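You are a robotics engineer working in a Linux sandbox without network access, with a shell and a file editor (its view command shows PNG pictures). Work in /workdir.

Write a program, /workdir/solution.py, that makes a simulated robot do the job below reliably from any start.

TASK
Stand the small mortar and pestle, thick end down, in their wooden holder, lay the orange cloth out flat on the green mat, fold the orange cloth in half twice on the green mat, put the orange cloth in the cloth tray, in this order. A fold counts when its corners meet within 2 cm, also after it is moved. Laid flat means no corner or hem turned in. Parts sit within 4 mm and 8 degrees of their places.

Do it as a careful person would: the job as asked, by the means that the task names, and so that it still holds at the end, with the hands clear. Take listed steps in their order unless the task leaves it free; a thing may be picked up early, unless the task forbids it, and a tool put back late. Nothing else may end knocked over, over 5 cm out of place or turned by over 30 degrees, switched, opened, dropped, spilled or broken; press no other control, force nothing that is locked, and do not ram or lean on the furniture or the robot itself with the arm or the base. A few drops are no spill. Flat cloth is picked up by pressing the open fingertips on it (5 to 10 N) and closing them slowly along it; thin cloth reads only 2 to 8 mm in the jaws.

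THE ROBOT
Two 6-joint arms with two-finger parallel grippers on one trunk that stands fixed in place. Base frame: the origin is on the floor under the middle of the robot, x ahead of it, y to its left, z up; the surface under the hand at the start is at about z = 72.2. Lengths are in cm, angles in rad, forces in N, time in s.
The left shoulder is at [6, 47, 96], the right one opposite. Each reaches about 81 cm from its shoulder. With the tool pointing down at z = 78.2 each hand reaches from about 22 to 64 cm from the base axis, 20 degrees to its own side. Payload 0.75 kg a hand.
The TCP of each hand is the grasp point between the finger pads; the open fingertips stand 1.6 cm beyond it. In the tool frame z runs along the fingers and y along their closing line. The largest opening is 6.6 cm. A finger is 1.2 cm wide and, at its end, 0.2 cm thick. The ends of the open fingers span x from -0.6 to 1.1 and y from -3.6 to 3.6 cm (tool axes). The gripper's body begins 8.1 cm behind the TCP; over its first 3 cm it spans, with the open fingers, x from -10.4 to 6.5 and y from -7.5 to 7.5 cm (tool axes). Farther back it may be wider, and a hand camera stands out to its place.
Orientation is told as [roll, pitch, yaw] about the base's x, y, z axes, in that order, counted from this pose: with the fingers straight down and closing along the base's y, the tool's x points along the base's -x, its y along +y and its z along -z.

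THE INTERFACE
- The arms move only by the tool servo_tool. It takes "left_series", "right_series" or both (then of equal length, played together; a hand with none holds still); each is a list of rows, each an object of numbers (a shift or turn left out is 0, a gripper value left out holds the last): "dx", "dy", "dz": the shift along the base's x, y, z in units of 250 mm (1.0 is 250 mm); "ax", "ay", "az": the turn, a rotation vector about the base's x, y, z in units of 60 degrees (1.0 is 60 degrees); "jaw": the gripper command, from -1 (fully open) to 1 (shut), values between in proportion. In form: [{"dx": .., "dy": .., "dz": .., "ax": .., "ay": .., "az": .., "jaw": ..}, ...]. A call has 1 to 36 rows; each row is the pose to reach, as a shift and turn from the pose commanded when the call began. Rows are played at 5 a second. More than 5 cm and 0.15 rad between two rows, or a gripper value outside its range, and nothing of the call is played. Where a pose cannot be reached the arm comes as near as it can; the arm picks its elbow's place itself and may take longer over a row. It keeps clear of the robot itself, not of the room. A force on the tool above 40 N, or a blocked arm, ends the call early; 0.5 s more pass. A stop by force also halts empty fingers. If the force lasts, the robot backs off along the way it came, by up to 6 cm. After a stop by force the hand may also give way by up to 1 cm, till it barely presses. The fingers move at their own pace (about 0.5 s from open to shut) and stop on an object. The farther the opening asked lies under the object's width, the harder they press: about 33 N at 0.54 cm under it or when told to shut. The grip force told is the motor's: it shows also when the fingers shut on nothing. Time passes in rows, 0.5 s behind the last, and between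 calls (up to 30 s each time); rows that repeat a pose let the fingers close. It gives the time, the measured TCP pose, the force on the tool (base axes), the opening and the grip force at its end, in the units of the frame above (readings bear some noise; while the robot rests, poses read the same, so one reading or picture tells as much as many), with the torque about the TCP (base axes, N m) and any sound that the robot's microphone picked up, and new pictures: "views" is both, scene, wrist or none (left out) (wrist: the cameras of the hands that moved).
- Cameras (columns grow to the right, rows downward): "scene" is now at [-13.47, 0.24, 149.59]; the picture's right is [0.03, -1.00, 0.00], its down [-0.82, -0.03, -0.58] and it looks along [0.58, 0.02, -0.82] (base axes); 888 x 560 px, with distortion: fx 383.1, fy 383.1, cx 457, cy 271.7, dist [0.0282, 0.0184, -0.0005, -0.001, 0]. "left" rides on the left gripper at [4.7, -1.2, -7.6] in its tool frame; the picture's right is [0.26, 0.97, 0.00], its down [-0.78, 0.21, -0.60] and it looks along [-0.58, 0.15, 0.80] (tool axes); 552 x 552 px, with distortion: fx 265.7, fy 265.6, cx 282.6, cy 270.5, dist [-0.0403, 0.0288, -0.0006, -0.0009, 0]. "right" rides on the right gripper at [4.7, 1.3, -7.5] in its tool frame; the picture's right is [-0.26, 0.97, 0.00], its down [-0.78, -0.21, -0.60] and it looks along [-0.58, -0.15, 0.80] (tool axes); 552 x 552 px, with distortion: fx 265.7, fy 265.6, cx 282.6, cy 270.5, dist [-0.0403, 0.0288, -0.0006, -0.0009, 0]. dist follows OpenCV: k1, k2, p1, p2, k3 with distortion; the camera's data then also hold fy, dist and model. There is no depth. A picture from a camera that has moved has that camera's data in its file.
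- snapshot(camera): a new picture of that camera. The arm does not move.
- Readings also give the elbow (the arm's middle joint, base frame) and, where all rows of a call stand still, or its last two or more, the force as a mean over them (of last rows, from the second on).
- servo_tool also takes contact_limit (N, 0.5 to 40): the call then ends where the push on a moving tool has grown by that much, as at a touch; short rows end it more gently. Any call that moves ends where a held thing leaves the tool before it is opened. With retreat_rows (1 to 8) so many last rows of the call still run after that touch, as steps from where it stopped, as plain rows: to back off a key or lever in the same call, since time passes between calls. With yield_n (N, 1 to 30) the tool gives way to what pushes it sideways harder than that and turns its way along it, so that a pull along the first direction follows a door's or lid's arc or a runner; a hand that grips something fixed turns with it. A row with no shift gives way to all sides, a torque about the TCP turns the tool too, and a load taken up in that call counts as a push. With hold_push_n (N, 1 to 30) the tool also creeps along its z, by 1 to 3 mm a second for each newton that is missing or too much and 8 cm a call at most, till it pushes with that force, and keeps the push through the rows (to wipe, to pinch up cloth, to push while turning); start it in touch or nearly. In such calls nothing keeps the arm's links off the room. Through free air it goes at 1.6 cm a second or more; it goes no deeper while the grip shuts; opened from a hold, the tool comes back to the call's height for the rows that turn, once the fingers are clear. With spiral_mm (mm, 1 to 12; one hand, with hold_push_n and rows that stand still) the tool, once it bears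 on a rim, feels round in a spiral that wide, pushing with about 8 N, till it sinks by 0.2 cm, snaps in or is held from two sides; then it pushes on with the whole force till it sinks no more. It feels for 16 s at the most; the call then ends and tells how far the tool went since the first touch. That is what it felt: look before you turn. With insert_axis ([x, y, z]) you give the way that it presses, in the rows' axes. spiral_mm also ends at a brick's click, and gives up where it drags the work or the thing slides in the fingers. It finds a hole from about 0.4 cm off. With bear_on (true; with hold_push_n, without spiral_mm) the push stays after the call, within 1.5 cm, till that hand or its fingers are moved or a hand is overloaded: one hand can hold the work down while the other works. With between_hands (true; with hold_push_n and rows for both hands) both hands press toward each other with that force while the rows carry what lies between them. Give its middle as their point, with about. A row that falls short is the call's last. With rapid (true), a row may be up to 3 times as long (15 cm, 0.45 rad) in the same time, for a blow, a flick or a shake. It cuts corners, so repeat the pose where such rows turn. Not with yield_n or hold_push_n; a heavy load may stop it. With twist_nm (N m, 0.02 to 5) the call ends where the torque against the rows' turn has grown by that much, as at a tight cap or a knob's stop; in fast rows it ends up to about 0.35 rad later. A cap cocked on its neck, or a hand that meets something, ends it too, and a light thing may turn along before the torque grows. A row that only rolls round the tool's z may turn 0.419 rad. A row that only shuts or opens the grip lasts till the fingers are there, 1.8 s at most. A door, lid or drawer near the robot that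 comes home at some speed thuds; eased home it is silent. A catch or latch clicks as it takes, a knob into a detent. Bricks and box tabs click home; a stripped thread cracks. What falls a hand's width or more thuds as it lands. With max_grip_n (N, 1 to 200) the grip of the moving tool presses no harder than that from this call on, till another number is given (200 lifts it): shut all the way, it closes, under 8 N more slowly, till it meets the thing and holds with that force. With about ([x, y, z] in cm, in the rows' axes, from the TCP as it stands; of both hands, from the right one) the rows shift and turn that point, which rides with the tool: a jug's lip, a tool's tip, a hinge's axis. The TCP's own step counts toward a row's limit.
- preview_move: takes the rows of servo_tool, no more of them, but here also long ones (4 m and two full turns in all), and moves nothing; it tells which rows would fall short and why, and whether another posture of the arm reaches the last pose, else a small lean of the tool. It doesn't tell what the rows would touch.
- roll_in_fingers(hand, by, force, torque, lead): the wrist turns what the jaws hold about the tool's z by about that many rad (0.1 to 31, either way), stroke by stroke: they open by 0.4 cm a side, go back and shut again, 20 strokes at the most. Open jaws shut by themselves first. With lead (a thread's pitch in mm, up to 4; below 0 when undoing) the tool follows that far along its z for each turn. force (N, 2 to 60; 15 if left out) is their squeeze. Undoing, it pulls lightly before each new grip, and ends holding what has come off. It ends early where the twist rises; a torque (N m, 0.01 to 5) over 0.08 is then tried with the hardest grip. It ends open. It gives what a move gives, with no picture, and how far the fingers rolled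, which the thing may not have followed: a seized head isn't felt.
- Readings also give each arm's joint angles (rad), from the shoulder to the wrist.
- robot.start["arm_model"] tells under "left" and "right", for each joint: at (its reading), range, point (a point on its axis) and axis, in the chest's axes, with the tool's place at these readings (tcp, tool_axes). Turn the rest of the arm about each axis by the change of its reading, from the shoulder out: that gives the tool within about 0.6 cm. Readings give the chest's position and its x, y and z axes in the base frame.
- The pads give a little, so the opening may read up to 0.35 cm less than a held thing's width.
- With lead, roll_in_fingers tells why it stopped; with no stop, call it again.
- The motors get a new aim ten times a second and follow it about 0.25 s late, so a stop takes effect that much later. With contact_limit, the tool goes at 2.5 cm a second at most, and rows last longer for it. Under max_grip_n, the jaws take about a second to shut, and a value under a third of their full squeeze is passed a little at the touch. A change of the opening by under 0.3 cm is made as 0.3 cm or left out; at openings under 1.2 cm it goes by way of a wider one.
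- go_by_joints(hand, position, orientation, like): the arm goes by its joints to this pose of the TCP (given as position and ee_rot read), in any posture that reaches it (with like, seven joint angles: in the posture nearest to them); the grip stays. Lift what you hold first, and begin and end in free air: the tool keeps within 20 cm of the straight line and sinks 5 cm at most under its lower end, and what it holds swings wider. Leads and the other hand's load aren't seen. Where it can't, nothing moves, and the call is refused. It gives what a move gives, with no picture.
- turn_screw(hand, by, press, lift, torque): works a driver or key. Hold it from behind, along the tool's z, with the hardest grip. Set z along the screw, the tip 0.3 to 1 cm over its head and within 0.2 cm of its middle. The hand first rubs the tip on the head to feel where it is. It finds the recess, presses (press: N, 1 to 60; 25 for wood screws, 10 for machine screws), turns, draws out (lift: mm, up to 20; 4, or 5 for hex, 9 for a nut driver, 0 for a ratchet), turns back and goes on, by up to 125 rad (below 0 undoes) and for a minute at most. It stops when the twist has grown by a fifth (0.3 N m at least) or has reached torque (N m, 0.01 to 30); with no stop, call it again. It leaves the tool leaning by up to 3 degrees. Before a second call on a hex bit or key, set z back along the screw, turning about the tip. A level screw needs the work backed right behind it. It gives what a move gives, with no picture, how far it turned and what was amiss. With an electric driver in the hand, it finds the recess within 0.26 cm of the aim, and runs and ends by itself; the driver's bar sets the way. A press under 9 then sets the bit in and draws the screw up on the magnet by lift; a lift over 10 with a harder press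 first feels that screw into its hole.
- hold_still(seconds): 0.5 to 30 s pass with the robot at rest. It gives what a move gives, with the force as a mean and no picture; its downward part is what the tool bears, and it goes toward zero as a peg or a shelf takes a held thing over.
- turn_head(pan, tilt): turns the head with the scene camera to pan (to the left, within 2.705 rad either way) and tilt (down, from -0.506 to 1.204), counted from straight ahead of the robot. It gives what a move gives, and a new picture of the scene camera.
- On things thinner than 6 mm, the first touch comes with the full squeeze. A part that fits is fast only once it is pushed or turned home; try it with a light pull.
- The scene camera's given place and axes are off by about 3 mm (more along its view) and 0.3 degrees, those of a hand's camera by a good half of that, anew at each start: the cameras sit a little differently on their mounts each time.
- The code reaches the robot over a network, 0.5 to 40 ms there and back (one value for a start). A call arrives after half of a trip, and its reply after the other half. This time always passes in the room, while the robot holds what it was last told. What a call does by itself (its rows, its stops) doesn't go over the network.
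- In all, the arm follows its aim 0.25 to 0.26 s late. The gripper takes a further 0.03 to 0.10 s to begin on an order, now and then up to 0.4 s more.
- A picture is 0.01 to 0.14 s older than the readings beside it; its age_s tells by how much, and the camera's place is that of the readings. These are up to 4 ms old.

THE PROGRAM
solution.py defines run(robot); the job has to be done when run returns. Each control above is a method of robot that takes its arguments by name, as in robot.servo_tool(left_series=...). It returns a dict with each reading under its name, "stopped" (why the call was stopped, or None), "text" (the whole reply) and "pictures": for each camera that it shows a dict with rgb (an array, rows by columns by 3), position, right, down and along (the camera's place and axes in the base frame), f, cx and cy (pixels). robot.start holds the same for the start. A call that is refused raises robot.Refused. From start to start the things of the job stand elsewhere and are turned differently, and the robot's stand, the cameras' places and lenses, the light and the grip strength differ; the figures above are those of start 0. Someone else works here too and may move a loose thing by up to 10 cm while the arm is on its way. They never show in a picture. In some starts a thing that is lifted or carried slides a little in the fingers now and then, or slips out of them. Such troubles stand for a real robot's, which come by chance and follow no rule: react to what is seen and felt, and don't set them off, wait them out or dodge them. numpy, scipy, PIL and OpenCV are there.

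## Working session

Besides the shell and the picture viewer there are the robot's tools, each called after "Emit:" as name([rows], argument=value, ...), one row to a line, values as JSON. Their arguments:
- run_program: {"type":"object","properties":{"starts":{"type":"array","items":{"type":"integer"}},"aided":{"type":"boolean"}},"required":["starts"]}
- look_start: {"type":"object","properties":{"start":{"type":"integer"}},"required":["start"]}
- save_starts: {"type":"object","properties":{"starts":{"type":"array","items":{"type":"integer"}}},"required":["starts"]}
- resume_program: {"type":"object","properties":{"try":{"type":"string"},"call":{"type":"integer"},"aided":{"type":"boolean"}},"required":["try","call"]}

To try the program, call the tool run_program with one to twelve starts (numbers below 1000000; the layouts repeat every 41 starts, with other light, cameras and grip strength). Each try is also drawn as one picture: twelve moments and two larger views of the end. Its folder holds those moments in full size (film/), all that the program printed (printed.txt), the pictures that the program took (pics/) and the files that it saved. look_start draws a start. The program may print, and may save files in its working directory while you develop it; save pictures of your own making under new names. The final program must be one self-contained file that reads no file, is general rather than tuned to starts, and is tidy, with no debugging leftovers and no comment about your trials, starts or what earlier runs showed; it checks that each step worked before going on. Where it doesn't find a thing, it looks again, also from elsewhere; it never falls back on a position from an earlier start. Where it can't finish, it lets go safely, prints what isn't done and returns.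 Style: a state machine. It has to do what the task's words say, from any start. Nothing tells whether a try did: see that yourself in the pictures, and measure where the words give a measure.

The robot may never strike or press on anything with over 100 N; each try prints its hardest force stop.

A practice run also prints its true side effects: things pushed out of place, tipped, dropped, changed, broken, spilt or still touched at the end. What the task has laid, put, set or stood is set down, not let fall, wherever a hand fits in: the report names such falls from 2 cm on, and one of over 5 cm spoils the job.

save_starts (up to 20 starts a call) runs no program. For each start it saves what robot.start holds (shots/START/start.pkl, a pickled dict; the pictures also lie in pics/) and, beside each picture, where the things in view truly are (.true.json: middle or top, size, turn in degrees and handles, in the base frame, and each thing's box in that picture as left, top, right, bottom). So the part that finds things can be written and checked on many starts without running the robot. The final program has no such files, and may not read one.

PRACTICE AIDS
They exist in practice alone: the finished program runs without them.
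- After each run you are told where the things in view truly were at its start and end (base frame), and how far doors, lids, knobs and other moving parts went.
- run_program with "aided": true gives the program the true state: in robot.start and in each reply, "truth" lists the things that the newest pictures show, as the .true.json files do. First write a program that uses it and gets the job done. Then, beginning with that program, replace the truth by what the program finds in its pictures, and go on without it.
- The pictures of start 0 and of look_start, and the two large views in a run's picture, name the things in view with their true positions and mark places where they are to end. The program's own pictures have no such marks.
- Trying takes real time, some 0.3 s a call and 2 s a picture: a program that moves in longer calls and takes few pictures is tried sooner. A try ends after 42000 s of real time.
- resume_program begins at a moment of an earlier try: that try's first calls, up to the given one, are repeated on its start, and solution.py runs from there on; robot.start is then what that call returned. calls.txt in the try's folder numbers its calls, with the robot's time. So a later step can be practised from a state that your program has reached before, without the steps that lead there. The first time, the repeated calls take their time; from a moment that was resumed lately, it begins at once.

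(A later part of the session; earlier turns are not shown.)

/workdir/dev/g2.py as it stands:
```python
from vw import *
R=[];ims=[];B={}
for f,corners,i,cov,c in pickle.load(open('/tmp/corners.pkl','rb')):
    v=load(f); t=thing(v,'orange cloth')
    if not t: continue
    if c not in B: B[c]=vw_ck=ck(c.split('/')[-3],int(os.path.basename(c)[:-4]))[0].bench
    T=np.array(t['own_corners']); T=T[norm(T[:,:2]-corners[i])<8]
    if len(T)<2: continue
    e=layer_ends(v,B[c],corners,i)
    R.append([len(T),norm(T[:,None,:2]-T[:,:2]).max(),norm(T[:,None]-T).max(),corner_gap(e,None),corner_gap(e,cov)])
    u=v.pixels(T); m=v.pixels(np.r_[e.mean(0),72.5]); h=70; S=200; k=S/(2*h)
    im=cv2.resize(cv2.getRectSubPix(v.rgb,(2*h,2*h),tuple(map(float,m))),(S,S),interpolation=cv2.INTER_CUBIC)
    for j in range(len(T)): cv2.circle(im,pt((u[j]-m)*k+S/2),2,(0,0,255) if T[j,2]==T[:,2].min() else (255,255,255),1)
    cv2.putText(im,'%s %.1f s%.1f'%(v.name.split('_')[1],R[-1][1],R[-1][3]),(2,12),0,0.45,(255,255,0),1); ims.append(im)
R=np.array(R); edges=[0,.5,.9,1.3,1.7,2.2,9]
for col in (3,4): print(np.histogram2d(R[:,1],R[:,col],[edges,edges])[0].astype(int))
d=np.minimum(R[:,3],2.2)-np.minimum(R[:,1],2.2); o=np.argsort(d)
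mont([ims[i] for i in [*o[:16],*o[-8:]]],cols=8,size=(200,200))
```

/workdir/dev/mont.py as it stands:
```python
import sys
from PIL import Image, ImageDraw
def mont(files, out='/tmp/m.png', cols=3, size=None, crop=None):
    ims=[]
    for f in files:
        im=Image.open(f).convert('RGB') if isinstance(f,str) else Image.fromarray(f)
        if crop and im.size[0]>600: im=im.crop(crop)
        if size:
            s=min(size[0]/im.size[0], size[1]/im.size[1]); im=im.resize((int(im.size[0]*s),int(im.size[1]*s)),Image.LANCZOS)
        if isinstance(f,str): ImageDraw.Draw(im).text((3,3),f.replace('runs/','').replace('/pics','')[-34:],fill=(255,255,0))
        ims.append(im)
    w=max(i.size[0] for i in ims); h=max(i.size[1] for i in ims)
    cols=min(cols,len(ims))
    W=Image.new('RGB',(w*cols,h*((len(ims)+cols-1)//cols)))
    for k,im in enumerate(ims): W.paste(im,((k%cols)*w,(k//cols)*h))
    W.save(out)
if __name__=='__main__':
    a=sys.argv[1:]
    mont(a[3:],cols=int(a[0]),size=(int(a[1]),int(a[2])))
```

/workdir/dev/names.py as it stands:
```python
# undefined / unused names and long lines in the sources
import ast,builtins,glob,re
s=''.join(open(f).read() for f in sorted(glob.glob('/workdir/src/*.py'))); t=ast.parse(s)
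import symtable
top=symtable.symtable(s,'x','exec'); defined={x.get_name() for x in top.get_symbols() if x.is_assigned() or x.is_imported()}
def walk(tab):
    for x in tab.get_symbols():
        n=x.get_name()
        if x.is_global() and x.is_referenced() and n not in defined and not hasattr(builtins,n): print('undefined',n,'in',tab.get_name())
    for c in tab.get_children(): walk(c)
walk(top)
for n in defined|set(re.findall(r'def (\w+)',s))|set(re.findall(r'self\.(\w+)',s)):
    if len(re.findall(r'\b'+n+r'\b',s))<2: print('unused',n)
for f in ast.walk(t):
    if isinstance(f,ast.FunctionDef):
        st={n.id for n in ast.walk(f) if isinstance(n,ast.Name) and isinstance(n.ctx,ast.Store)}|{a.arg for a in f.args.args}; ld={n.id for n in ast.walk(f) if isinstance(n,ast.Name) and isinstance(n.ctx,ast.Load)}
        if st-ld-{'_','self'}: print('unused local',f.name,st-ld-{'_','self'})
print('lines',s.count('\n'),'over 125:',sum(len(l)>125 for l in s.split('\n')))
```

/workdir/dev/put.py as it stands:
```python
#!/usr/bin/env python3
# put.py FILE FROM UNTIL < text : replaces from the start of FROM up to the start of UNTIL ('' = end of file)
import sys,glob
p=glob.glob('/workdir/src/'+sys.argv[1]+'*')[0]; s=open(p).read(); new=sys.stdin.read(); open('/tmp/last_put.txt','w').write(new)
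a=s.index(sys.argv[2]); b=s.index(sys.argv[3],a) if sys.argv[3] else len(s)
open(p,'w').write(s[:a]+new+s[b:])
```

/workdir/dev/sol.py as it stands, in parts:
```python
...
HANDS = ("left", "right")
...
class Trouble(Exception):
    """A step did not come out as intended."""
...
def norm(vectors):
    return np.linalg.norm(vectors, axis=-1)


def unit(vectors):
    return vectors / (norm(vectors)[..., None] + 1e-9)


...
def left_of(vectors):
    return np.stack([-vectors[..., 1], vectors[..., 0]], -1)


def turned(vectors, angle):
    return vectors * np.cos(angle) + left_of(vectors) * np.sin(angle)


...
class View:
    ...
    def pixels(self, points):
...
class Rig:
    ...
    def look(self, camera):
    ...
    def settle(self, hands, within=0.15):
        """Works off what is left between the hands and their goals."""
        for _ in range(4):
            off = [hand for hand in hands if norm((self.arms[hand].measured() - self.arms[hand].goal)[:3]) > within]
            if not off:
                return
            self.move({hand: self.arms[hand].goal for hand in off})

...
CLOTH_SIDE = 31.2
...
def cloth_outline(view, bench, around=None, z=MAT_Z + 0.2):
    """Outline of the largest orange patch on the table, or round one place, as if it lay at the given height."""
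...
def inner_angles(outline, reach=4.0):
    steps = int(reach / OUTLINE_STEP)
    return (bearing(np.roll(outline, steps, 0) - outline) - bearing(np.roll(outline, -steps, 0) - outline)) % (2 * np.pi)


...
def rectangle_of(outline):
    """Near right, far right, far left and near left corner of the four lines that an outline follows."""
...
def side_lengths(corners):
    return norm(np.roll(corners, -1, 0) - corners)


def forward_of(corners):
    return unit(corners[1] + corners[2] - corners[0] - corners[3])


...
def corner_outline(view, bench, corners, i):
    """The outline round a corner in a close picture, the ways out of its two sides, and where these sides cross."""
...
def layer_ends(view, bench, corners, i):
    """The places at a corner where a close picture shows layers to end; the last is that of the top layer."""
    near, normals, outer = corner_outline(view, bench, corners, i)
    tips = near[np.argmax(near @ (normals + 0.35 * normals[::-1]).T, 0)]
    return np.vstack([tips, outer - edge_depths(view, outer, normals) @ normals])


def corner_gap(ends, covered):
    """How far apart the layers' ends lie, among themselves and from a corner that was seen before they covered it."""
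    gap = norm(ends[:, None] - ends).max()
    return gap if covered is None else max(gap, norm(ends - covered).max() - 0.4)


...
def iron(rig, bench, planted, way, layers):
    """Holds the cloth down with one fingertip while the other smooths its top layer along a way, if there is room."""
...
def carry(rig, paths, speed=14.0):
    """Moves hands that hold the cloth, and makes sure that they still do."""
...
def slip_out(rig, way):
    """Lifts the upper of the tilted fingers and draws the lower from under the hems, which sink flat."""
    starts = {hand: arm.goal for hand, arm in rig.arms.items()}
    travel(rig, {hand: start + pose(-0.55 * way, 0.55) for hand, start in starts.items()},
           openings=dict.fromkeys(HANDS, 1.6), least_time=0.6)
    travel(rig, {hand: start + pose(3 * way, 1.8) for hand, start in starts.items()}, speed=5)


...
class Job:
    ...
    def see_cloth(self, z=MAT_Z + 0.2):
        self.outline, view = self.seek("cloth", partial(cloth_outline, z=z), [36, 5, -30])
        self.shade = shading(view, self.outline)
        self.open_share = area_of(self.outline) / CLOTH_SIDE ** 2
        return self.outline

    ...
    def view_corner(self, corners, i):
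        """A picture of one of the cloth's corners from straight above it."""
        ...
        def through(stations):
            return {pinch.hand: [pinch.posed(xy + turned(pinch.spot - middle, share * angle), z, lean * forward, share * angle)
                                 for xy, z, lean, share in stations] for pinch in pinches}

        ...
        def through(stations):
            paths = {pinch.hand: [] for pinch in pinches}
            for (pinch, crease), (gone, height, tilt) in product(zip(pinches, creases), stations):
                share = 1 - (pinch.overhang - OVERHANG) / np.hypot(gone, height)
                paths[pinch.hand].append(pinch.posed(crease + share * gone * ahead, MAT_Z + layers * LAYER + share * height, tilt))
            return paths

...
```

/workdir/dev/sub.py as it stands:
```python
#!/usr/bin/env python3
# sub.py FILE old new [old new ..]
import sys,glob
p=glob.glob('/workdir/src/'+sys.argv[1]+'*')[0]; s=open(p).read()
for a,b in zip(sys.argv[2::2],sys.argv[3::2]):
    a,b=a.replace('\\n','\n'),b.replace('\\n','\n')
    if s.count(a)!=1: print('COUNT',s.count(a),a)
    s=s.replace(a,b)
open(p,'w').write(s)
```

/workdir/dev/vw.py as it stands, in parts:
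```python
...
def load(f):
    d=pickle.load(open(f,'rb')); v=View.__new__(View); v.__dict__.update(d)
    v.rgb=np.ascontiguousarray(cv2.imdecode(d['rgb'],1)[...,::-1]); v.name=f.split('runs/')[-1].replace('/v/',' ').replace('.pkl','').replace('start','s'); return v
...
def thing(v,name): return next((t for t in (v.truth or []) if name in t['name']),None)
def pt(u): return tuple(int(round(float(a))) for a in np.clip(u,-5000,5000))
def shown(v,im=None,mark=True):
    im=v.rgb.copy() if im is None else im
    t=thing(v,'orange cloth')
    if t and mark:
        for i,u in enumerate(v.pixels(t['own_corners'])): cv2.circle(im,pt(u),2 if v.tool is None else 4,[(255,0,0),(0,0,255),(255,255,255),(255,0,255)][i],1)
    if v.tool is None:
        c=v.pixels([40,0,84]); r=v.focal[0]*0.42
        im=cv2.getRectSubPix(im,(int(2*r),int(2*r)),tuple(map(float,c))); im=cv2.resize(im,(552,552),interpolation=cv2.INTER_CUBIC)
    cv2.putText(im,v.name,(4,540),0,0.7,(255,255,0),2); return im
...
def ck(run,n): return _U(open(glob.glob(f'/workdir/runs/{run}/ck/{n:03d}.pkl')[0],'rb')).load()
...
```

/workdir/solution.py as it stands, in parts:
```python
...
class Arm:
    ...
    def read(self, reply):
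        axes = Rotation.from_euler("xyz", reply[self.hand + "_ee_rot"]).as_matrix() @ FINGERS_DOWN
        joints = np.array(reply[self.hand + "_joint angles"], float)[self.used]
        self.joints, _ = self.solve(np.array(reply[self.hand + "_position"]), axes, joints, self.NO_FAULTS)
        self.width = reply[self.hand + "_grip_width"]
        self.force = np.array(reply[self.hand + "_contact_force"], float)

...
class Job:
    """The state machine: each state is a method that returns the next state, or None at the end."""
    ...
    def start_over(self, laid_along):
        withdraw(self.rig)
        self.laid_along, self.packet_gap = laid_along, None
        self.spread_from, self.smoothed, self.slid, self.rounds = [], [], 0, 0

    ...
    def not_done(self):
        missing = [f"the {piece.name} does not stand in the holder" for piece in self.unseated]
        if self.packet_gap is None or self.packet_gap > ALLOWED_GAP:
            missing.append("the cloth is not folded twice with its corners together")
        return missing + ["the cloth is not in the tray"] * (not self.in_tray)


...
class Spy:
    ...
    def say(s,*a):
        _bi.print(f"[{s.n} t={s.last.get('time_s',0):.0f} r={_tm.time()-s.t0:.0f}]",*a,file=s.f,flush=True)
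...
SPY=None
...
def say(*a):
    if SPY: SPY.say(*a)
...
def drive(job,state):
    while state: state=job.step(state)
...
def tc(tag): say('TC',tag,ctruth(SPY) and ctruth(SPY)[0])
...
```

View /tmp/m.png

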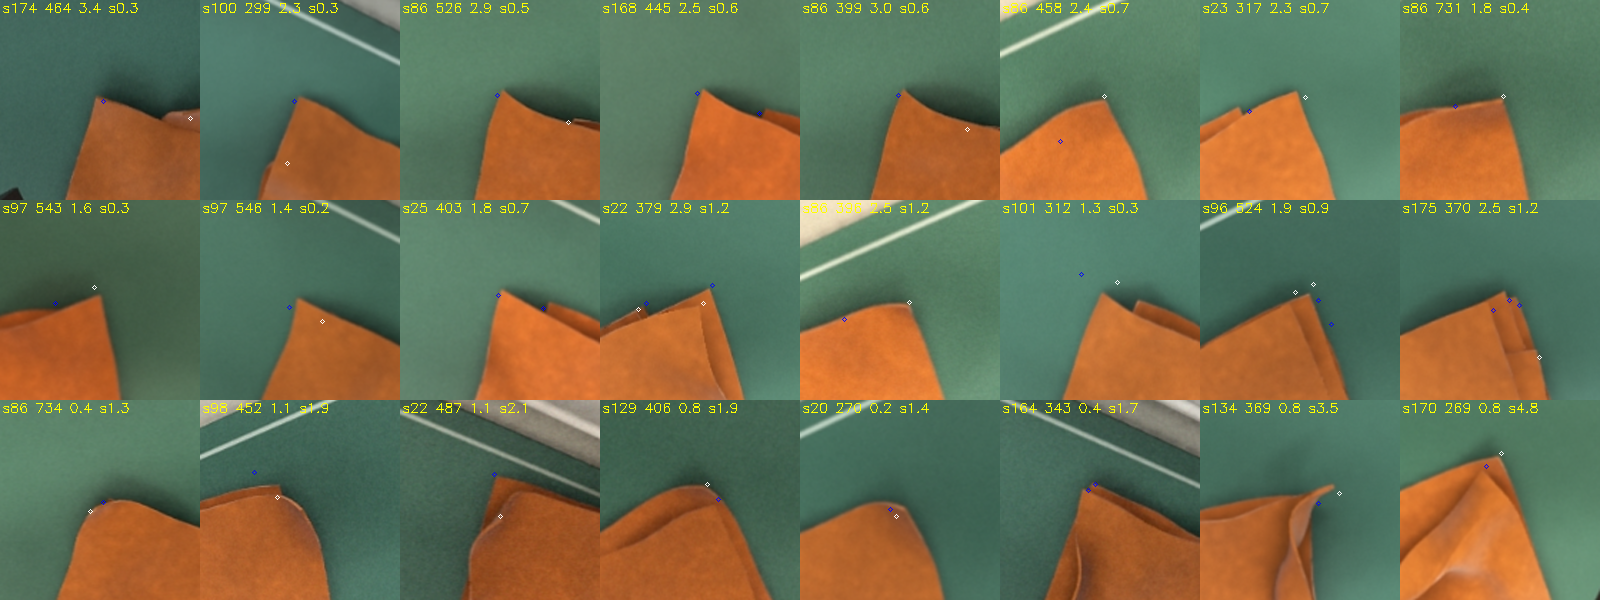

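```bash
cd /workdir/dev; cat > g3.py <<'E'
from vw import *
R=[];B={}
for f,corners,i,cov,c in pickle.load(open('/tmp/corners.pkl','rb')):
    v=load(f); t=thing(v,'orange cloth')
    if not t: continue
    if c not in B: B[c]=ck(c.split('/')[-3],int(os.path.basename(c)[:-4]))[0].bench
    T=np.array(t['own_corners']); T=T[norm(T[:,:2]-corners[i])<8]
    if len(T)<2: continue
    e=layer_ends(v,B[c],corners,i); near,normals,outer=corner_outline(v,B[c],corners,i)
    o=cloth_outline(v,B[c],corners[i]); a=inner_angles(o,0.5)-np.pi; a[norm(o-outer)>4.0]=-1; k=a.argmax()
    R.append((a[k],norm(T[:,None,:2]-T[:,:2]).max(),corner_gap(e,None),norm(e-o[k]).max(),v,o[k],outer,T))
R.sort(key=lambda r:-r[0]); ims=[]
print(np.array([r[0] for r in R]).round(2))
for a,tr,g,g2,v,p,outer,T in [r for r in R if r[3]>r[2]+0.3][:40]:
    m=v.pixels(np.r_[(outer+p)/2,72.4]); h=70; S=200; k=S/(2*h); u=v.pixels(T)
    im=cv2.resize(cv2.getRectSubPix(v.rgb,(2*h,2*h),tuple(map(float,m))),(S,S),interpolation=cv2.INTER_CUBIC)
    for j in range(len(T)): cv2.circle(im,pt((u[j]-m)*k+S/2),2,(0,0,255),1)
    cv2.circle(im,pt((v.pixels(np.r_[p,72.4])-m)*k+S/2),9,(255,255,255),1)
    cv2.putText(im,'a%.2f t%.1f s%.1f n%.1f'%(a,tr,g,g2),(2,12),0,0.45,(255,255,0),1); ims.append(im)
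mont(ims,cols=8,size=(200,200))
E
python3 g3.py
```

```text
[ 1.14  1.08  1.07  1.04  1.02  1.01  1.01  1.    0.98  0.97  0.97  0.97  0.95  0.95  0.94  0.9   0.9   0.88  0.88  0.87  0.81  0.81  0.8   0.8   0.79  0.79  0.78  0.78  0.75  0.74  0.74  0.73  0.71
  0.69  0.68  0.66  0.66  0.65  0.65  0.63  0.63  0.63  0.63  0.62  0.61  0.59  0.58  0.58  0.56  0.56  0.55  0.53  0.52  0.5   0.49  0.49  0.49  0.47  0.44  0.4   0.39  0.38  0.37  0.37  0.35  0.34
  0.33  0.32  0.32  0.32  0.31  0.31  0.31  0.3   0.3   0.29  0.29  0.29  0.29  0.28  0.28  0.27  0.27  0.26  0.26  0.25  0.25  0.25  0.25  0.24  0.24  0.22  0.22  0.21  0.21  0.2   0.2   0.2   0.2
  0.2   0.2   0.2   0.2   0.2   0.2   0.2   0.2   0.2   0.2   0.2   0.2   0.2   0.2   0.2   0.2   0.2   0.2   0.2   0.2   0.2   0.2   0.2   0.2   0.2   0.2   0.2   0.2   0.19  0.19  0.19  0.19  0.19
  0.19  0.19  0.19  0.19  0.19  0.19  0.19  0.19  0.19  0.19  0.19  0.19  0.19  0.19  0.19  0.19  0.19  0.19  0.19  0.19  0.19  0.18  0.18  0.18  0.18  0.18  0.18  0.18  0.17  0.17  0.17  0.16  0.16
  0.16  0.14  0.13  0.12  0.1   0.08  0.07 -1.  ]
```

View /tmp/m.png

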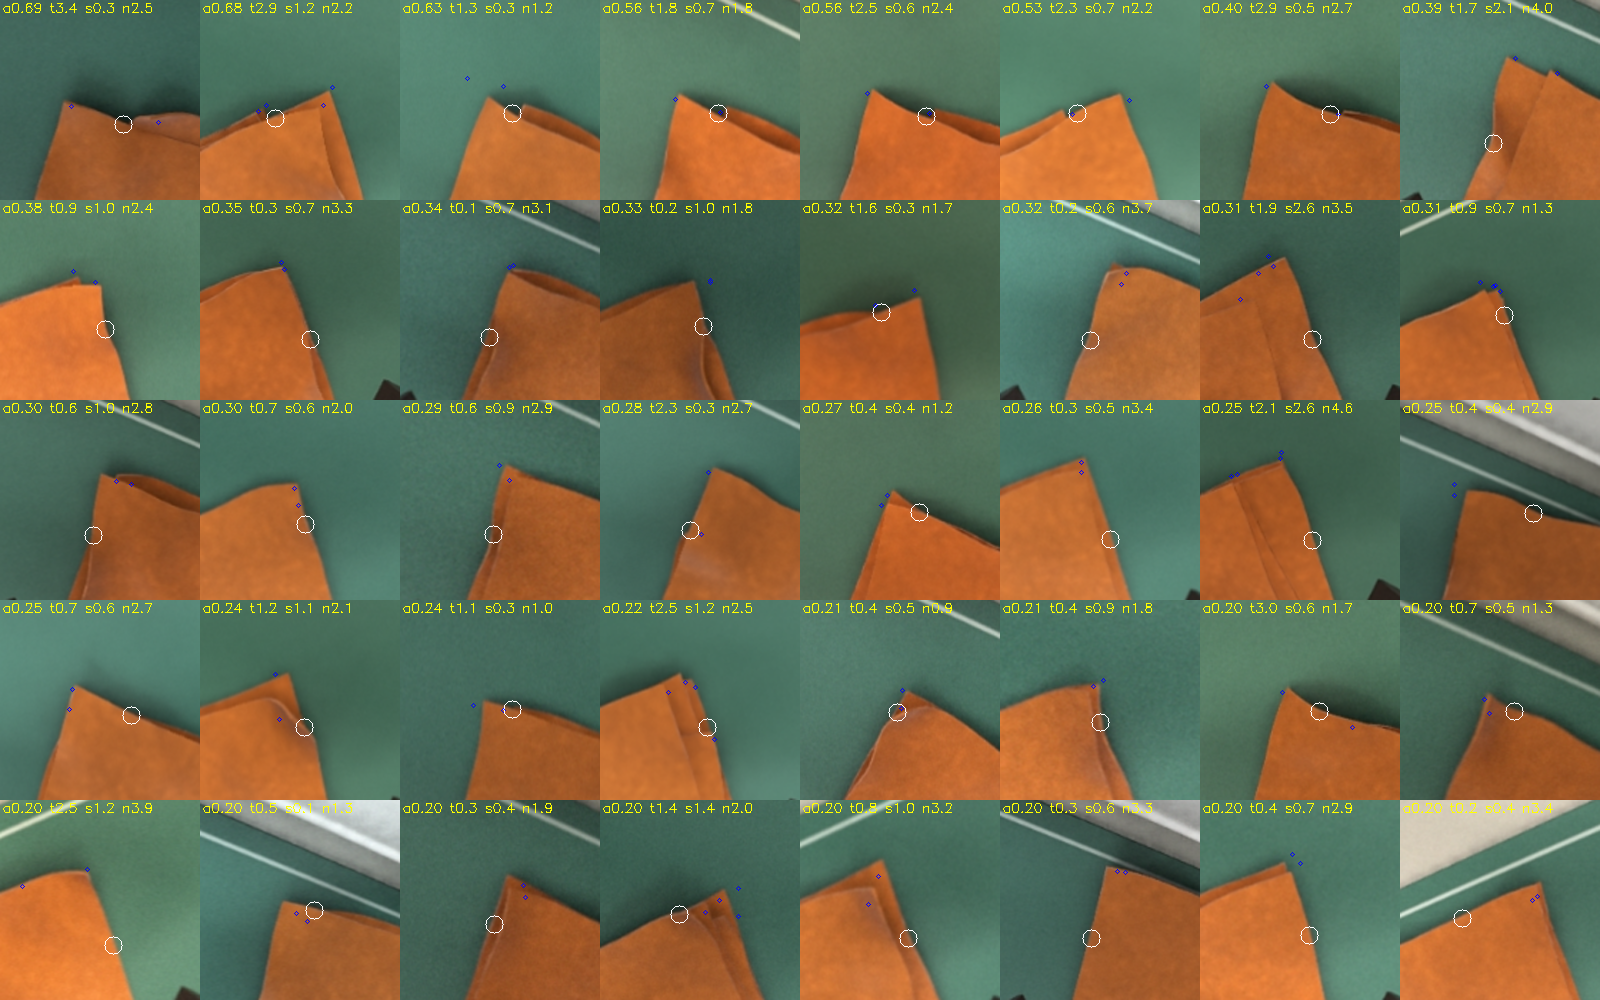

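```bash
cd /workdir/dev; cat > s1.py <<'E'
import numpy as np
r=np.random.default_rng(0); N=200000; n=lambda m,s:r.normal(m,s,N); norm=lambda v:np.linalg.norm(v,axis=-1)
def f1(): return np.c_[n(-0.3,0.5),n(-0.1,0.55)+(r.random(N)<0.13)*r.uniform(1,2.2,N)]
for SG in (1.3,1.6):
  A,B=f1(),f1(); ok=(norm(A)+n(0.3,0.35)<SG)&(norm(B)+n(0.3,0.35)<SG)
  B=B+np.c_[n(0.6,0.4),n(-0.2,0.3)-(r.random(N)<0.14)*r.uniform(1,2.3,N)]
  P=np.maximum(A,0)-np.maximum(B,0)+np.c_[n(0,0.6),n(0.2,0.4)]
  L=np.stack([0*A,A,P+B,P],1); z=np.c_[np.zeros(N),np.full(N,.25),r.uniform(.4,.8,N),r.uniform(.6,1.1,N)]
  F=np.dstack([L+r.normal(0,0.12,L.shape),z]); true=norm(F[:,:,None]-F[:,None]).max((1,2))
  vis=np.ones((N,4),bool)
  for k in range(3):
    for j in range(k+1,4): vis[:,k]&=~(L[:,k]<L[:,j]+0.15).all(1)
  def gap(E,m): 
    D=norm(E[:,:,None]-E[:,None]); return np.where(m[:,:,None]&m[:,None],D,0).max((1,2))
  S=L+r.normal(0,0.17,L.shape)
  g0=gap(S,vis)+0.15
  cov=np.maximum(A,0)+r.normal(0,0.55,(N,2)); gc=np.where(vis,norm(S-cov[:,None]),0).max(1)-0.4
  v3=vis.copy(); v3[:,2]=True; S3=S.copy(); S3[:,2]+=r.normal(0,0.25,(N,2))*~vis[:,2:3]; g3=gap(S3,v3)+0.15
  va=v3.copy(); va[:,0]=va[:,1]=vis[:,0]|vis[:,1]; ga=gap(S3,va)+0.15
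  print('strip pass %.2f; packets good %.2f'%(ok.mean(),(true<2)[ok].mean()))
  for name,g in (('visible',g0),('+cov',np.maximum(g0,gc)),('+L3',g3),('+L3+cov',np.maximum(g3,gc)),('+L3+L12+cov',np.maximum(ga,gc))):
    print('%-12s'%name,*['th%.1f pass %.2f fail %.3f |'%(t,(g<t)[ok].mean(),(true>2)[ok&(g<t)].mean()) for t in (1.4,1.6,1.8)])
E
python3 s1.py
```

```text
strip pass 0.42; packets good 0.81
visible      th1.4 pass 0.61 fail 0.077 | th1.6 pass 0.71 fail 0.076 | th1.8 pass 0.80 fail 0.080 |
+cov         th1.4 pass 0.56 fail 0.072 | th1.6 pass 0.68 fail 0.072 | th1.8 pass 0.77 fail 0.077 |
+L3          th1.4 pass 0.53 fail 0.037 | th1.6 pass 0.65 fail 0.039 | th1.8 pass 0.74 fail 0.048 |
+L3+cov      th1.4 pass 0.49 fail 0.031 | th1.6 pass 0.61 fail 0.035 | th1.8 pass 0.72 fail 0.044 |
+L3+L12+cov  th1.4 pass 0.46 fail 0.031 | th1.6 pass 0.59 fail 0.033 | th1.8 pass 0.70 fail 0.040 |
strip pass 0.64; packets good 0.79
visible      th1.4 pass 0.60 fail 0.098 | th1.6 pass 0.71 fail 0.096 | th1.8 pass 0.79 fail 0.101 |
+cov         th1.4 pass 0.56 fail 0.092 | th1.6 pass 0.67 fail 0.092 | th1.8 pass 0.76 fail 0.097 |
+L3          th1.4 pass 0.51 fail 0.053 | th1.6 pass 0.63 fail 0.055 | th1.8 pass 0.73 fail 0.064 |
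+L3+cov      th1.4 pass 0.47 fail 0.045 | th1.6 pass 0.59 fail 0.049 | th1.8 pass 0.70 fail 0.059 |
+L3+L12+cov  th1.4 pass 0.44 fail 0.045 | th1.6 pass 0.57 fail 0.046 | th1.8 pass 0.68 fail 0.054 |
```

```bash
cd /workdir/dev; cat f10.py f12.py f11.py; python3 f12.py '094*' | cut -c1-250; python3 f12.py '08[356]*' | cut -c1-250
```

```text
from vw import *
import re
f=lambda v:'(%s)'%' '.join('%4.1f'%x for x in v)
for p in sys.argv[1:]:
  for d in sorted(glob.glob('/workdir/runs/'+p)):
    cks=[(int(m[1]),m[2]) for l in open(d+'/log.txt') if (m:=re.match(r'\[(\d+) .*checkpoint (\w+)',l))]
    for k,(n,s) in enumerate(cks[:-2]):
        if s=='fold_again' and cks[k+1][1]=='check_packet':
            T=[]
            for fn in sorted(glob.glob(d+'/v/*.pkl')):
                i=int(os.path.basename(fn).split('_')[0])
                if n-2<=i<=cks[k+2][0]:
                    t=next((t for t in pickle.load(open(fn,'rb'))['truth'] or [] if 'orange cloth' in t['name']),None)
                    if t: T.append(np.array(t['own_corners']))
            o=np.argsort(-T[0][:,1]); far=np.argsort(max(T,key=lambda c:c[:,2].max())[:,2])
            a,b=sorted(far[2:],key=lambda i:T[0][i,2]); c,e=sorted(far[:2],key=lambda i:T[0][i,2])
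            print(d[-12:],n,'3-4:',f(T[0][b]-T[0][a]),' '.join('%.1f'%norm(t[a]-t[b]) for t in T),'| 2-1: %.1f %.1f'%(norm(T[0][c]-T[0][e]),norm(T[-1][c]-T[-1][e])))
from vw import *
import re
f=lambda v:'(%s)'%' '.join('%4.1f'%x for x in v)
for p in sys.argv[1:]:
  for d in sorted(glob.glob('/workdir/runs/'+p)):
    L=open(d+'/log.txt').readlines()
    cks=[(int(m[1]),m[2]) for l in L if (m:=re.match(r'\[(\d+) .*checkpoint (\w+)',l))]
    for k,(n,s) in enumerate(cks[:-1]):
        if s=='fold_again':
            V=[]
            for fn in sorted(glob.glob(d+'/v/*.pkl')):
                i=int(os.path.basename(fn).split('_')[0])
                if n<i<=cks[k+1][0] and 'scene' not in fn:
                    v=pickle.load(open(fn,'rb')); t=next((t for t in v['truth'] or [] if 'orange cloth' in t['name']),None)
                    if t: V.append((np.array(t['own_corners']),v['hands'],fn))
            if len(V)<3: continue
            c=V[0][0]; a,b=sorted(np.argsort(c[:,0])[:2],key=lambda i:c[i,2])
            lift=[x for x in V if x[1]['right'][1]<1 and x[1]['left'][1]>3]; held=[x for x in V if x[1]['left'][1]<1 and x[1]['right'][1]<1]
            if not lift: continue
            print(d[-12:].replace('_start',' '),n,'w %.2f'%lift[-1][1]['right'][1],'h %.1f'%(lift[-1][1]['right'][0][2]-72.2),'dy',*['%4.1f'%(x[0][b]-x[0][a])[1] for x in V[:1]+lift],'bot moved %.1f'%(lift[-1][0][a]-c[a])[1],'held',*[f(x[0][b]-x[0][a])+' w %.2f'%x[1]['left'][1] for x in held[-1:]],cks[k+1][1][:7])
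from vw import *
import re
ims=[]
for a in sys.argv[3:]:
    r,n0=a.split(':'); d='/workdir/runs/'+r
    n=next(int(l[1:].split()[0]) for l in open(d+'/log.txt') if 'left_behind' in l and int(l[1:].split()[0])>int(n0))
    vs=[v for v in sorted(glob.glob(d+'/v/*left.pkl'))]; k=vs.index(f'{d}/v/{n:03d}_left.pkl')
    for f in vs[k-1:k+2]:
        v=load(f); im=shown(v)[130:490,130:490].copy(); cv2.putText(im,v.name,(4,20),0,0.6,(255,255,0),2); ims.append(im)
S=int(sys.argv[2]); mont(ims,cols=int(sys.argv[1]),size=(S,S))
094 168 268 w 0.20 h 7.8 dy  0.7  0.7  0.1 -0.1 -0.3 bot moved 0.0 held ( 0.6  0.2  0.0) w 0.24 check_p
094 168 506 w 0.24 h 7.6 dy  0.1  0.1  0.1  0.2 -0.1 bot moved -0.5 held ( 0.5  0.0  0.6) w 0.24 check_p
094 169 261 w 0.21 h 7.5 dy -0.4 -0.4 -0.4 -0.3 -0.3 bot moved 0.0 held ( 0.8 -0.4  0.4) w 0.25 check_p
094 170 431 w 0.18 h 7.5 dy -0.1 -0.2 -0.5 -0.5 -0.5 bot moved -1.1 held ( 0.3 -0.3  0.2) w 0.24 check_p
094 171 399 w 0.19 h 7.7 dy -0.2 -0.2  0.2  0.5  0.1 bot moved -1.1 held ( 0.9 -0.3  0.4) w 0.26 check_p
094 172 436 w 0.21 h 6.2 dy -0.6 -0.3 -0.2 -0.2 bot moved -0.6 held ( 0.0 -0.3  0.5) w 0.21 check_p
094 175 322 w 0.22 h 7.6 dy  0.5  0.5  1.0  1.9  1.9 bot moved -3.2 held ( 1.1  2.2 -0.7) w 0.25 check_p
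/083 87 319 w 0.22 h 6.3 dy -0.1  0.0  0.2  0.1 bot moved -1.5 held ( 0.1 -0.1  0.1) w 0.25 put_in_
/083 89 272 w 0.24 h 9.0 dy -0.5 -0.3 -0.4 -0.7 -0.7 -0.8 bot moved -3.5 held ( 0.4 -1.9  0.7) w 0.24 put_in_
/083 90 257 w 0.24 h 6.2 dy -0.3 -0.1 -0.3 -0.6 bot moved -1.4 held ( 0.4 -0.4  0.3) w 0.24 put_in_
/083 91 333 w 0.20 h 6.3 dy  0.5  0.1 -0.4 -0.5 bot moved -0.6 held ( 0.7  0.3  0.4) w 0.23 put_in_
/083 92 282 w 0.17 h 5.0 dy -2.4 -2.3 -1.3 bot moved -1.7 held (-0.5 -2.2  1.2) w 0.25 put_in_
/083 93 351 w 0.21 h 6.1 dy -0.2 -0.1 -0.5 -0.8 bot moved -1.4 held ( 0.1 -0.2  0.2) w 0.24 put_in_
085 100 387 w 0.21 h 4.8 dy -0.8 -0.5 -0.5 bot moved -1.7 held ( 0.6 -0.2  0.1) w 0.24 check_p
085 101 313 w 0.21 h 6.4 dy -0.2 -0.3 -0.2 -0.4 bot moved -2.9 held ( 0.2 -0.9  0.9) w 0.24 check_p
085 125 325 w 0.24 h 4.8 dy -0.3 -0.3 -0.1 bot moved -1.4 held ( 0.5 -0.1  0.4) w 0.24 check_p
/085 86 735 w 0.22 h 4.8 dy  1.8  3.1  2.8 bot moved -3.3 held ( 0.0  3.2  0.8) w 0.20 check_p
/085 96 479 w 0.29 h 4.8 dy  0.1  0.0 -0.1 bot moved -1.5 held ( 0.1  0.0  0.6) w 0.25 check_p
/085 97 547 w 0.24 h 4.9 dy  1.6  2.4  2.6 bot moved -4.2 held (-0.3  4.3  2.0) w 0.22 check_p
/086 22 338 w 0.23 h 5.0 dy  0.7 -0.2  0.2 bot moved -2.9 held ( 0.4  1.9  2.0) w 0.26 check_p
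/086 24 473 w 0.18 h 7.5 dy -0.2 -0.4 -0.8 -0.8 -0.7 bot moved -1.6 held ( 0.2 -1.0  0.1) w 0.25 check_p
/086 28 286 w 0.26 h 6.1 dy -0.5 -0.2  0.1  0.9 bot moved -2.1 held (-0.6  1.4  1.4) w 0.21 check_p
/086 29 299 w 0.22 h 7.6 dy  0.2  0.1  0.1  0.2  0.3 bot moved -1.5 held ( 0.1  0.0  0.2) w 0.22 check_p
```

```bash
cd /workdir/dev; cat e39.py; echo; echo -----; cat e38.py | head -40; grep -h "PRESS\|TC" ../runs/095*/log.txt | cut -c1-200 | head -30
```

```text
def main(robot):
    job,name=restore('/workdir/runs/094_start169/ck/309.pkl'); rig=job.rig
    def C():
        rig.look('left'); return np.array(ctruth(SPY)[0])
    c=C(); k=int(np.argmax(c[:,2])); b=int(np.argmin(c[:,2])); say('RES start',_short(c-c[b]),k)
    d=unit(np.array([1.,1.]))
    def side():
        for yaw in (-0.785,-1.57):
            p=pose(c[b,:2]-1.5*heading(yaw),MAT_Z+3,yaw,0.8*heading(yaw))
            travel(rig,{'left':[raised(rig.arms['left'].goal,1),raised(p,2),p]},openings={'left':FULL_OPENING}); rig.wait(0.5); rig.look('left')
    side()
    rig.wait(20); c=C(); say('RES wait',_short(c-c[b]))
    def press(inside,force,secs):
        nonlocal c
        p=pose(c[k,:2]-inside*d,MAT_Z+0.8,-0.785)
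        travel(rig,{'left':raised(p,5)},openings={'left':0.0})
        rig.move({'left':[raised(shifted(p,-1.0*d),1.5),raised(p,0.1)]},speed=4,touching=True)
        for _ in range(int(np.ceil(secs/5))): rig.grip({'left':0.0},steps=int(min(secs,5)*5),hold_push_n=force,bear_on=True)
        cc=C(); say('RES   pressed',_short(cc[k]-cc[b]),_short(rig.arms['left'].measured()[:3]-cc[b]),rig.arms['left'].force)
        travel(rig,{'left':raised(p,4)},speed=5); travel(rig,{'left':raised(p,5)},openings={'left':4.0})
        c=C(); say('RES',inside,force,secs,_short(c[k]-c[b]))
    press(0.3,3,2); press(0.3,3,20); press(0.5,12,5); press(1.7,12,5); press(3.3,12,5); press(1.0,20,10)
    side()

-----
PICS=True; STRIP_GAP=2.0
STATES={21:('086',269),23:('086',282)}
def main(robot):
    r,n=STATES[START]; job,name=restore(f'/workdir/runs/{r}_start{START}/ck/{n}.pkl')
    s=job.fold_once
    while s in (job.fold_once,job.check_strip,job.fold_again,job.check_packet): s=job.step(s)
```

```bash
cd /workdir && python3 dev/sub.py 50 '    tips = near[np.argmax(near @ (normals + 0.35 * normals[::-1]).T, 0)]
    return np.vstack([tips, outer - edge_depths(view, outer, normals) @ normals])' '    tips = near[np.argmax(near @ (normals + 0.35 * normals[::-1]).T, 0)]
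    return np.vstack([tips, notch_near(view, bench, outer), outer - edge_depths(view, outer, normals) @ normals])' 'def layer_ends(' 'def notch_near(view, bench, corner):
    """The step in the outline, if any, where one layer'"'"'s corner stands out beyond another'"'"'s side."""
    outline = cloth_outline(view, bench, corner)
    hollow = np.where(norm(outline - corner) < 4, inner_angles(outline, 0.5) - np.pi, 0)
    return outline[hollow >= max(hollow.max(), 0.46)]


def layer_ends(' 'def edge_depths(' 'def hem_near(view, bench, xy, out):
    """Where a line through a place leaves the cloth on its way out, seen from close by."""
    outline = cloth_outline(view, bench, xy)
    edge = np.empty((0, 2)) if outline is None else outline - xy
    edge = edge[(np.abs(edge @ left_of(out)) < 0.7) & (np.abs(edge @ out) < 3)] @ out
    if not len(edge):
        raise Trouble("the cloth is not where it was")
    return xy + out * edge.max()


def edge_depths(' && python3 dev/sub.py 60 '        outline = cloth_outline(view, bench, self.hem)
        edge = np.empty((0, 2)) if outline is None else outline - self.hem
        edge = edge[(np.abs(edge @ self.along) < 0.7) & (np.abs(edge @ self.out) < 3)] @ self.out
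        if not len(edge):
            raise Trouble("the cloth is not where it was")
        self.hem = self.hem + self.out * edge.max()
' '        self.hem = hem_near(view, bench, self.hem, self.out)\n' '        pinch.overhang = np.clip(length - (fingers - far) @ pinch.out - 0.5, 0.5, 4.0)\n' '        gauged, usual = np.clip(length - (fingers - far) @ pinch.out - 0.5, 0.5, 4.0), 0.4 + 0.9 * pinch.layers
        pinch.overhang = usual + 0.4 * (gauged - usual)\n' 'def carry(rig' 'def press_tip(rig, bench, tip, out):
    """Presses the top layer'"'"'s tip down on the folded cloth with the shut fingers, coming from inside."""
    hand, down = astride(rig, bench, HANDS, [tip - 0.5 * out], out, MAT_Z + 4 * LAYER)
    if hand:
        withdraw(rig, [OTHER[hand]])
        travel(rig, {hand: down + pose(-out, 4)}, openings={hand: 0.0})
        rig.move({hand: [down + pose(-out, 1.5), raised(down, 0.1)]}, speed=4, touching=True)
        rig.grip({hand: 0.0}, steps=6, hold_push_n=SLIDE_FORCE)
        travel(rig, {hand: raised(down, 4)}, speed=6)


def carry(rig' && python3 dev/put.py 80 '        seen = [tip_near(rig.look(pinch.hand)' '    def fold_once' <<'E'
        views = [rig.look(pinch.hand) for pinch in pinches]
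        seen = [far_corner(view, self.bench, place, pinch.along, ahead) for view, place, pinch in zip(views, expected, pinches)]
        misses = np.array([tip - place for tip, place in zip(seen, expected) if tip is not None])
        if not len(misses):
            raise Trouble("the far corners are not in sight")
        aside = (misses[0] if layers > 1 else misses.mean(0)) @ left_of(ahead)
        creases += aside * left_of(ahead) + np.outer(misses @ ahead, ahead)
        carry(rig, through([(4.0, 10.2, 0.15), (9.4, 5.3, 0.6), (13.1 + 0.7 * layers, 1.8, 0.8)]), speed=10)
        rig.settle(HANDS, 0.25)
        slip_out(rig, ahead)
        self.covered_corners = dict(zip((2, 1), seen))

E
python3 dev/sub.py 50 'def edge_depths(' 'def far_corner(view, bench, xy, along, out):
    """Where a corner near a place lies, going by the hem that runs along from it, as its tip may curl up; or None."""
    tip = tip_near(view, bench, xy, 6.0)
    return None if tip is None else 0.35 * tip + 0.65 * (hem_near(view, bench, tip + 7 * along, out) - 7 * along)


def edge_depths(' && python3 dev/put.py 80 '    def fold_gap' '    def start_over' <<'E'
    def fold_gap(self, layers):
        """Smooths the corners that a fold has brought together, and measures how far apart they lie."""
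        corners = rectangle_of(self.see_cloth())
        for i in sorted(self.covered_corners)[layers - 1:]:
            way = turned(forward_of(corners), 0.6 if i == 2 else -0.6)
            iron(self.rig, self.bench, corners[i] - 7 * way, way, 2)
        corners = rectangle_of(self.see_cloth())
        if np.abs(side_lengths(corners) - [CLOTH_SIDE / 2, CLOTH_SIDE / layers] * 2).max() > 3:
            return np.inf

        def ends(i):
            return layer_ends(self.view_corner(corners, i), self.bench, corners, i)

        if layers > 1:
            press_tip(self.rig, self.bench, ends(2)[-1], unit(corners[2] - corners[0]))
        return max(corner_gap(ends(i), covered) for i, covered in self.covered_corners.items())

E
python3 dev/sub.py 80 'self.fold_gap(CLOTH_SIDE) <' 'self.fold_gap(1) <' 'self.fold_gap(CLOTH_SIDE / 2)' 'self.fold_gap(2)' '        travel(self.rig, {hand: above}, openings={hand: FULL_OPENING})\n' '        travel(self.rig, {hand: above}, openings={hand: FULL_OPENING})\n        self.rig.wait(0.5)\n' 'MOST_STATES = 160' 'MOST_STATES = 400' 'STRIP_GAP = 1.3' 'STRIP_GAP = 1.55' && python3 dev/names.py; cat dev/seq.py
```

```text
lines 2207 over 125: 7
import sys,glob,re
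AB=dict(set_up='',survey='sv',find_piece='',relay_piece='r',seat_piece='s',check_seat='',judge_cloth='',draw_out='D',lay_from_tip='',spread='S',lay_from_side='',smooth='M',centre_on_mat='',fold_once='F1',fold_again='F2',check_strip='',check_packet='',put_in_tray='T',check_tray='',check_holder='H',clear_hands='end',recover='',put_back='pb')
for d in sorted(glob.glob('/workdir/runs/'+sys.argv[1])):
    out=[];last=None;st=''
    for l in open(d+'/log.txt'):
        n=re.match(r'\[(\d+) t=(\d+) r=(\d+)\]',l)
        if not n: continue
        if m:=re.search(r'checkpoint (\w+)',l):
            st=m[1]; a=AB.get(st,st)
            if a: out.append(a+(f'@{n[1]}' if a[0] in 'FMT' or len(a)>3 else ''))
        elif (m:=re.search(r'LOOK (\d+).*\]\], ([\d.]+), [\d.]+\)',l)) and st=='judge_cloth': out.append(f'{float(m[2])*100:.0f}')
        elif m:=re.search(r'corner_gap.*-> ([\d.]+) (?:.*, ([\d.]+)\))?',l): out.append(f'[{float(m[1]):.1f}/{m[2]}]')
        elif m:=re.search(r'TROUBLE \w+ (.*) @',l): out.append('!'+m[1][:42]+'!')
        elif (m:=re.search(r'PAIRS.* ([\d.]+)$',l)) and st=='check_tray': out.append('='+m[1])
        elif 'CUT' in l: out.append('CUT')
    print(d.split('start')[-1],f'r={n[3]}:',' '.join(out))
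```

```bash
cd /workdir && python3 dev/sub.py 80 'PACKET_GAP = 1.7' 'PACKET_GAP = 1.55' 'PACKET_GAP + 0.05 * self.refolds' 'PACKET_GAP + 0.03 * self.refolds' 'STRIP_GAP + 0.1 * self.refolds' 'STRIP_GAP + 0.05 * self.refolds' && cat > dev/e42.py <<'E'
DEV_STATES=999; DEV_REAL=5400
_gh=gauge_holds; _cy=carry; _cg=corner_gap; _so2=slip_out; _fg3=Job.fold_gap
def gauge_holds(rig,bench,pinches,corners):
    _gh(rig,bench,pinches,corners); SPY.layers=pinches[0].layers
    if SPY.layers==2: rig.look('left'); say('PIC gauge')
def carry(rig,paths,speed=14.0):
    p=np.atleast_2d(paths.get('left',np.zeros(6)))
    if speed==10 and len(p)==3 and p[-1,2]<76 and SPY.layers==2:
        _cy(rig,{h:q[:2] for h,q in paths.items()},speed); rig.look('left'); say('PIC late'); tc('late')
        paths={h:q[2:] for h,q in paths.items()}
    _cy(rig,paths,speed)
def slip_out(rig,way):
    if SPY.layers==2: rig.look('left'); say('PIC held')
    _so2(rig,way)
    if SPY.layers==2: rig.look('left'); say('PIC free')
def _fg4(self,layers): SPY.ncg=0; return _fg3(self,layers)
Job.fold_gap=_fg4
def corner_gap(*a):
    SPY.ncg+=1; g=_cg(*a)
    return 0 if SPY.layers==2 and SPY.ncg==2 else g
def main(robot):
    job=Job(robot); drive(job,job.set_up); say('NOTDONE',job.not_done())
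    while _tm.time()-SPY.t0<DEV_REAL-900:
        job.in_tray,job.refolds,job.nudges=False,0,0; job.start_over(np.zeros(2)); drive(job,job.judge_cloth)
E
dev/b dev/e42.py; python3 -c "
import ast;ast.parse(open('solution.py').read())"; cd dev; python3 g2.py
```

```text
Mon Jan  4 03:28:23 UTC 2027
[[ 8 17  4  1  1  0]
 [ 6 11 15  3  1  2]
 [ 3  3  6 11  2  0]
 [ 2  1  2  7 10  2]
 [ 1  0  2  1  9 14]
 [ 2  3  2  0  0 21]]
[[ 6 15  7  2  1  0]
 [ 5  8 16  5  1  3]
 [ 2  1  7 11  2  2]
 [ 1  2  2  6 10  3]
 [ 0  1  2  1  8 15]
 [ 0  0  2  1  2 23]]
```

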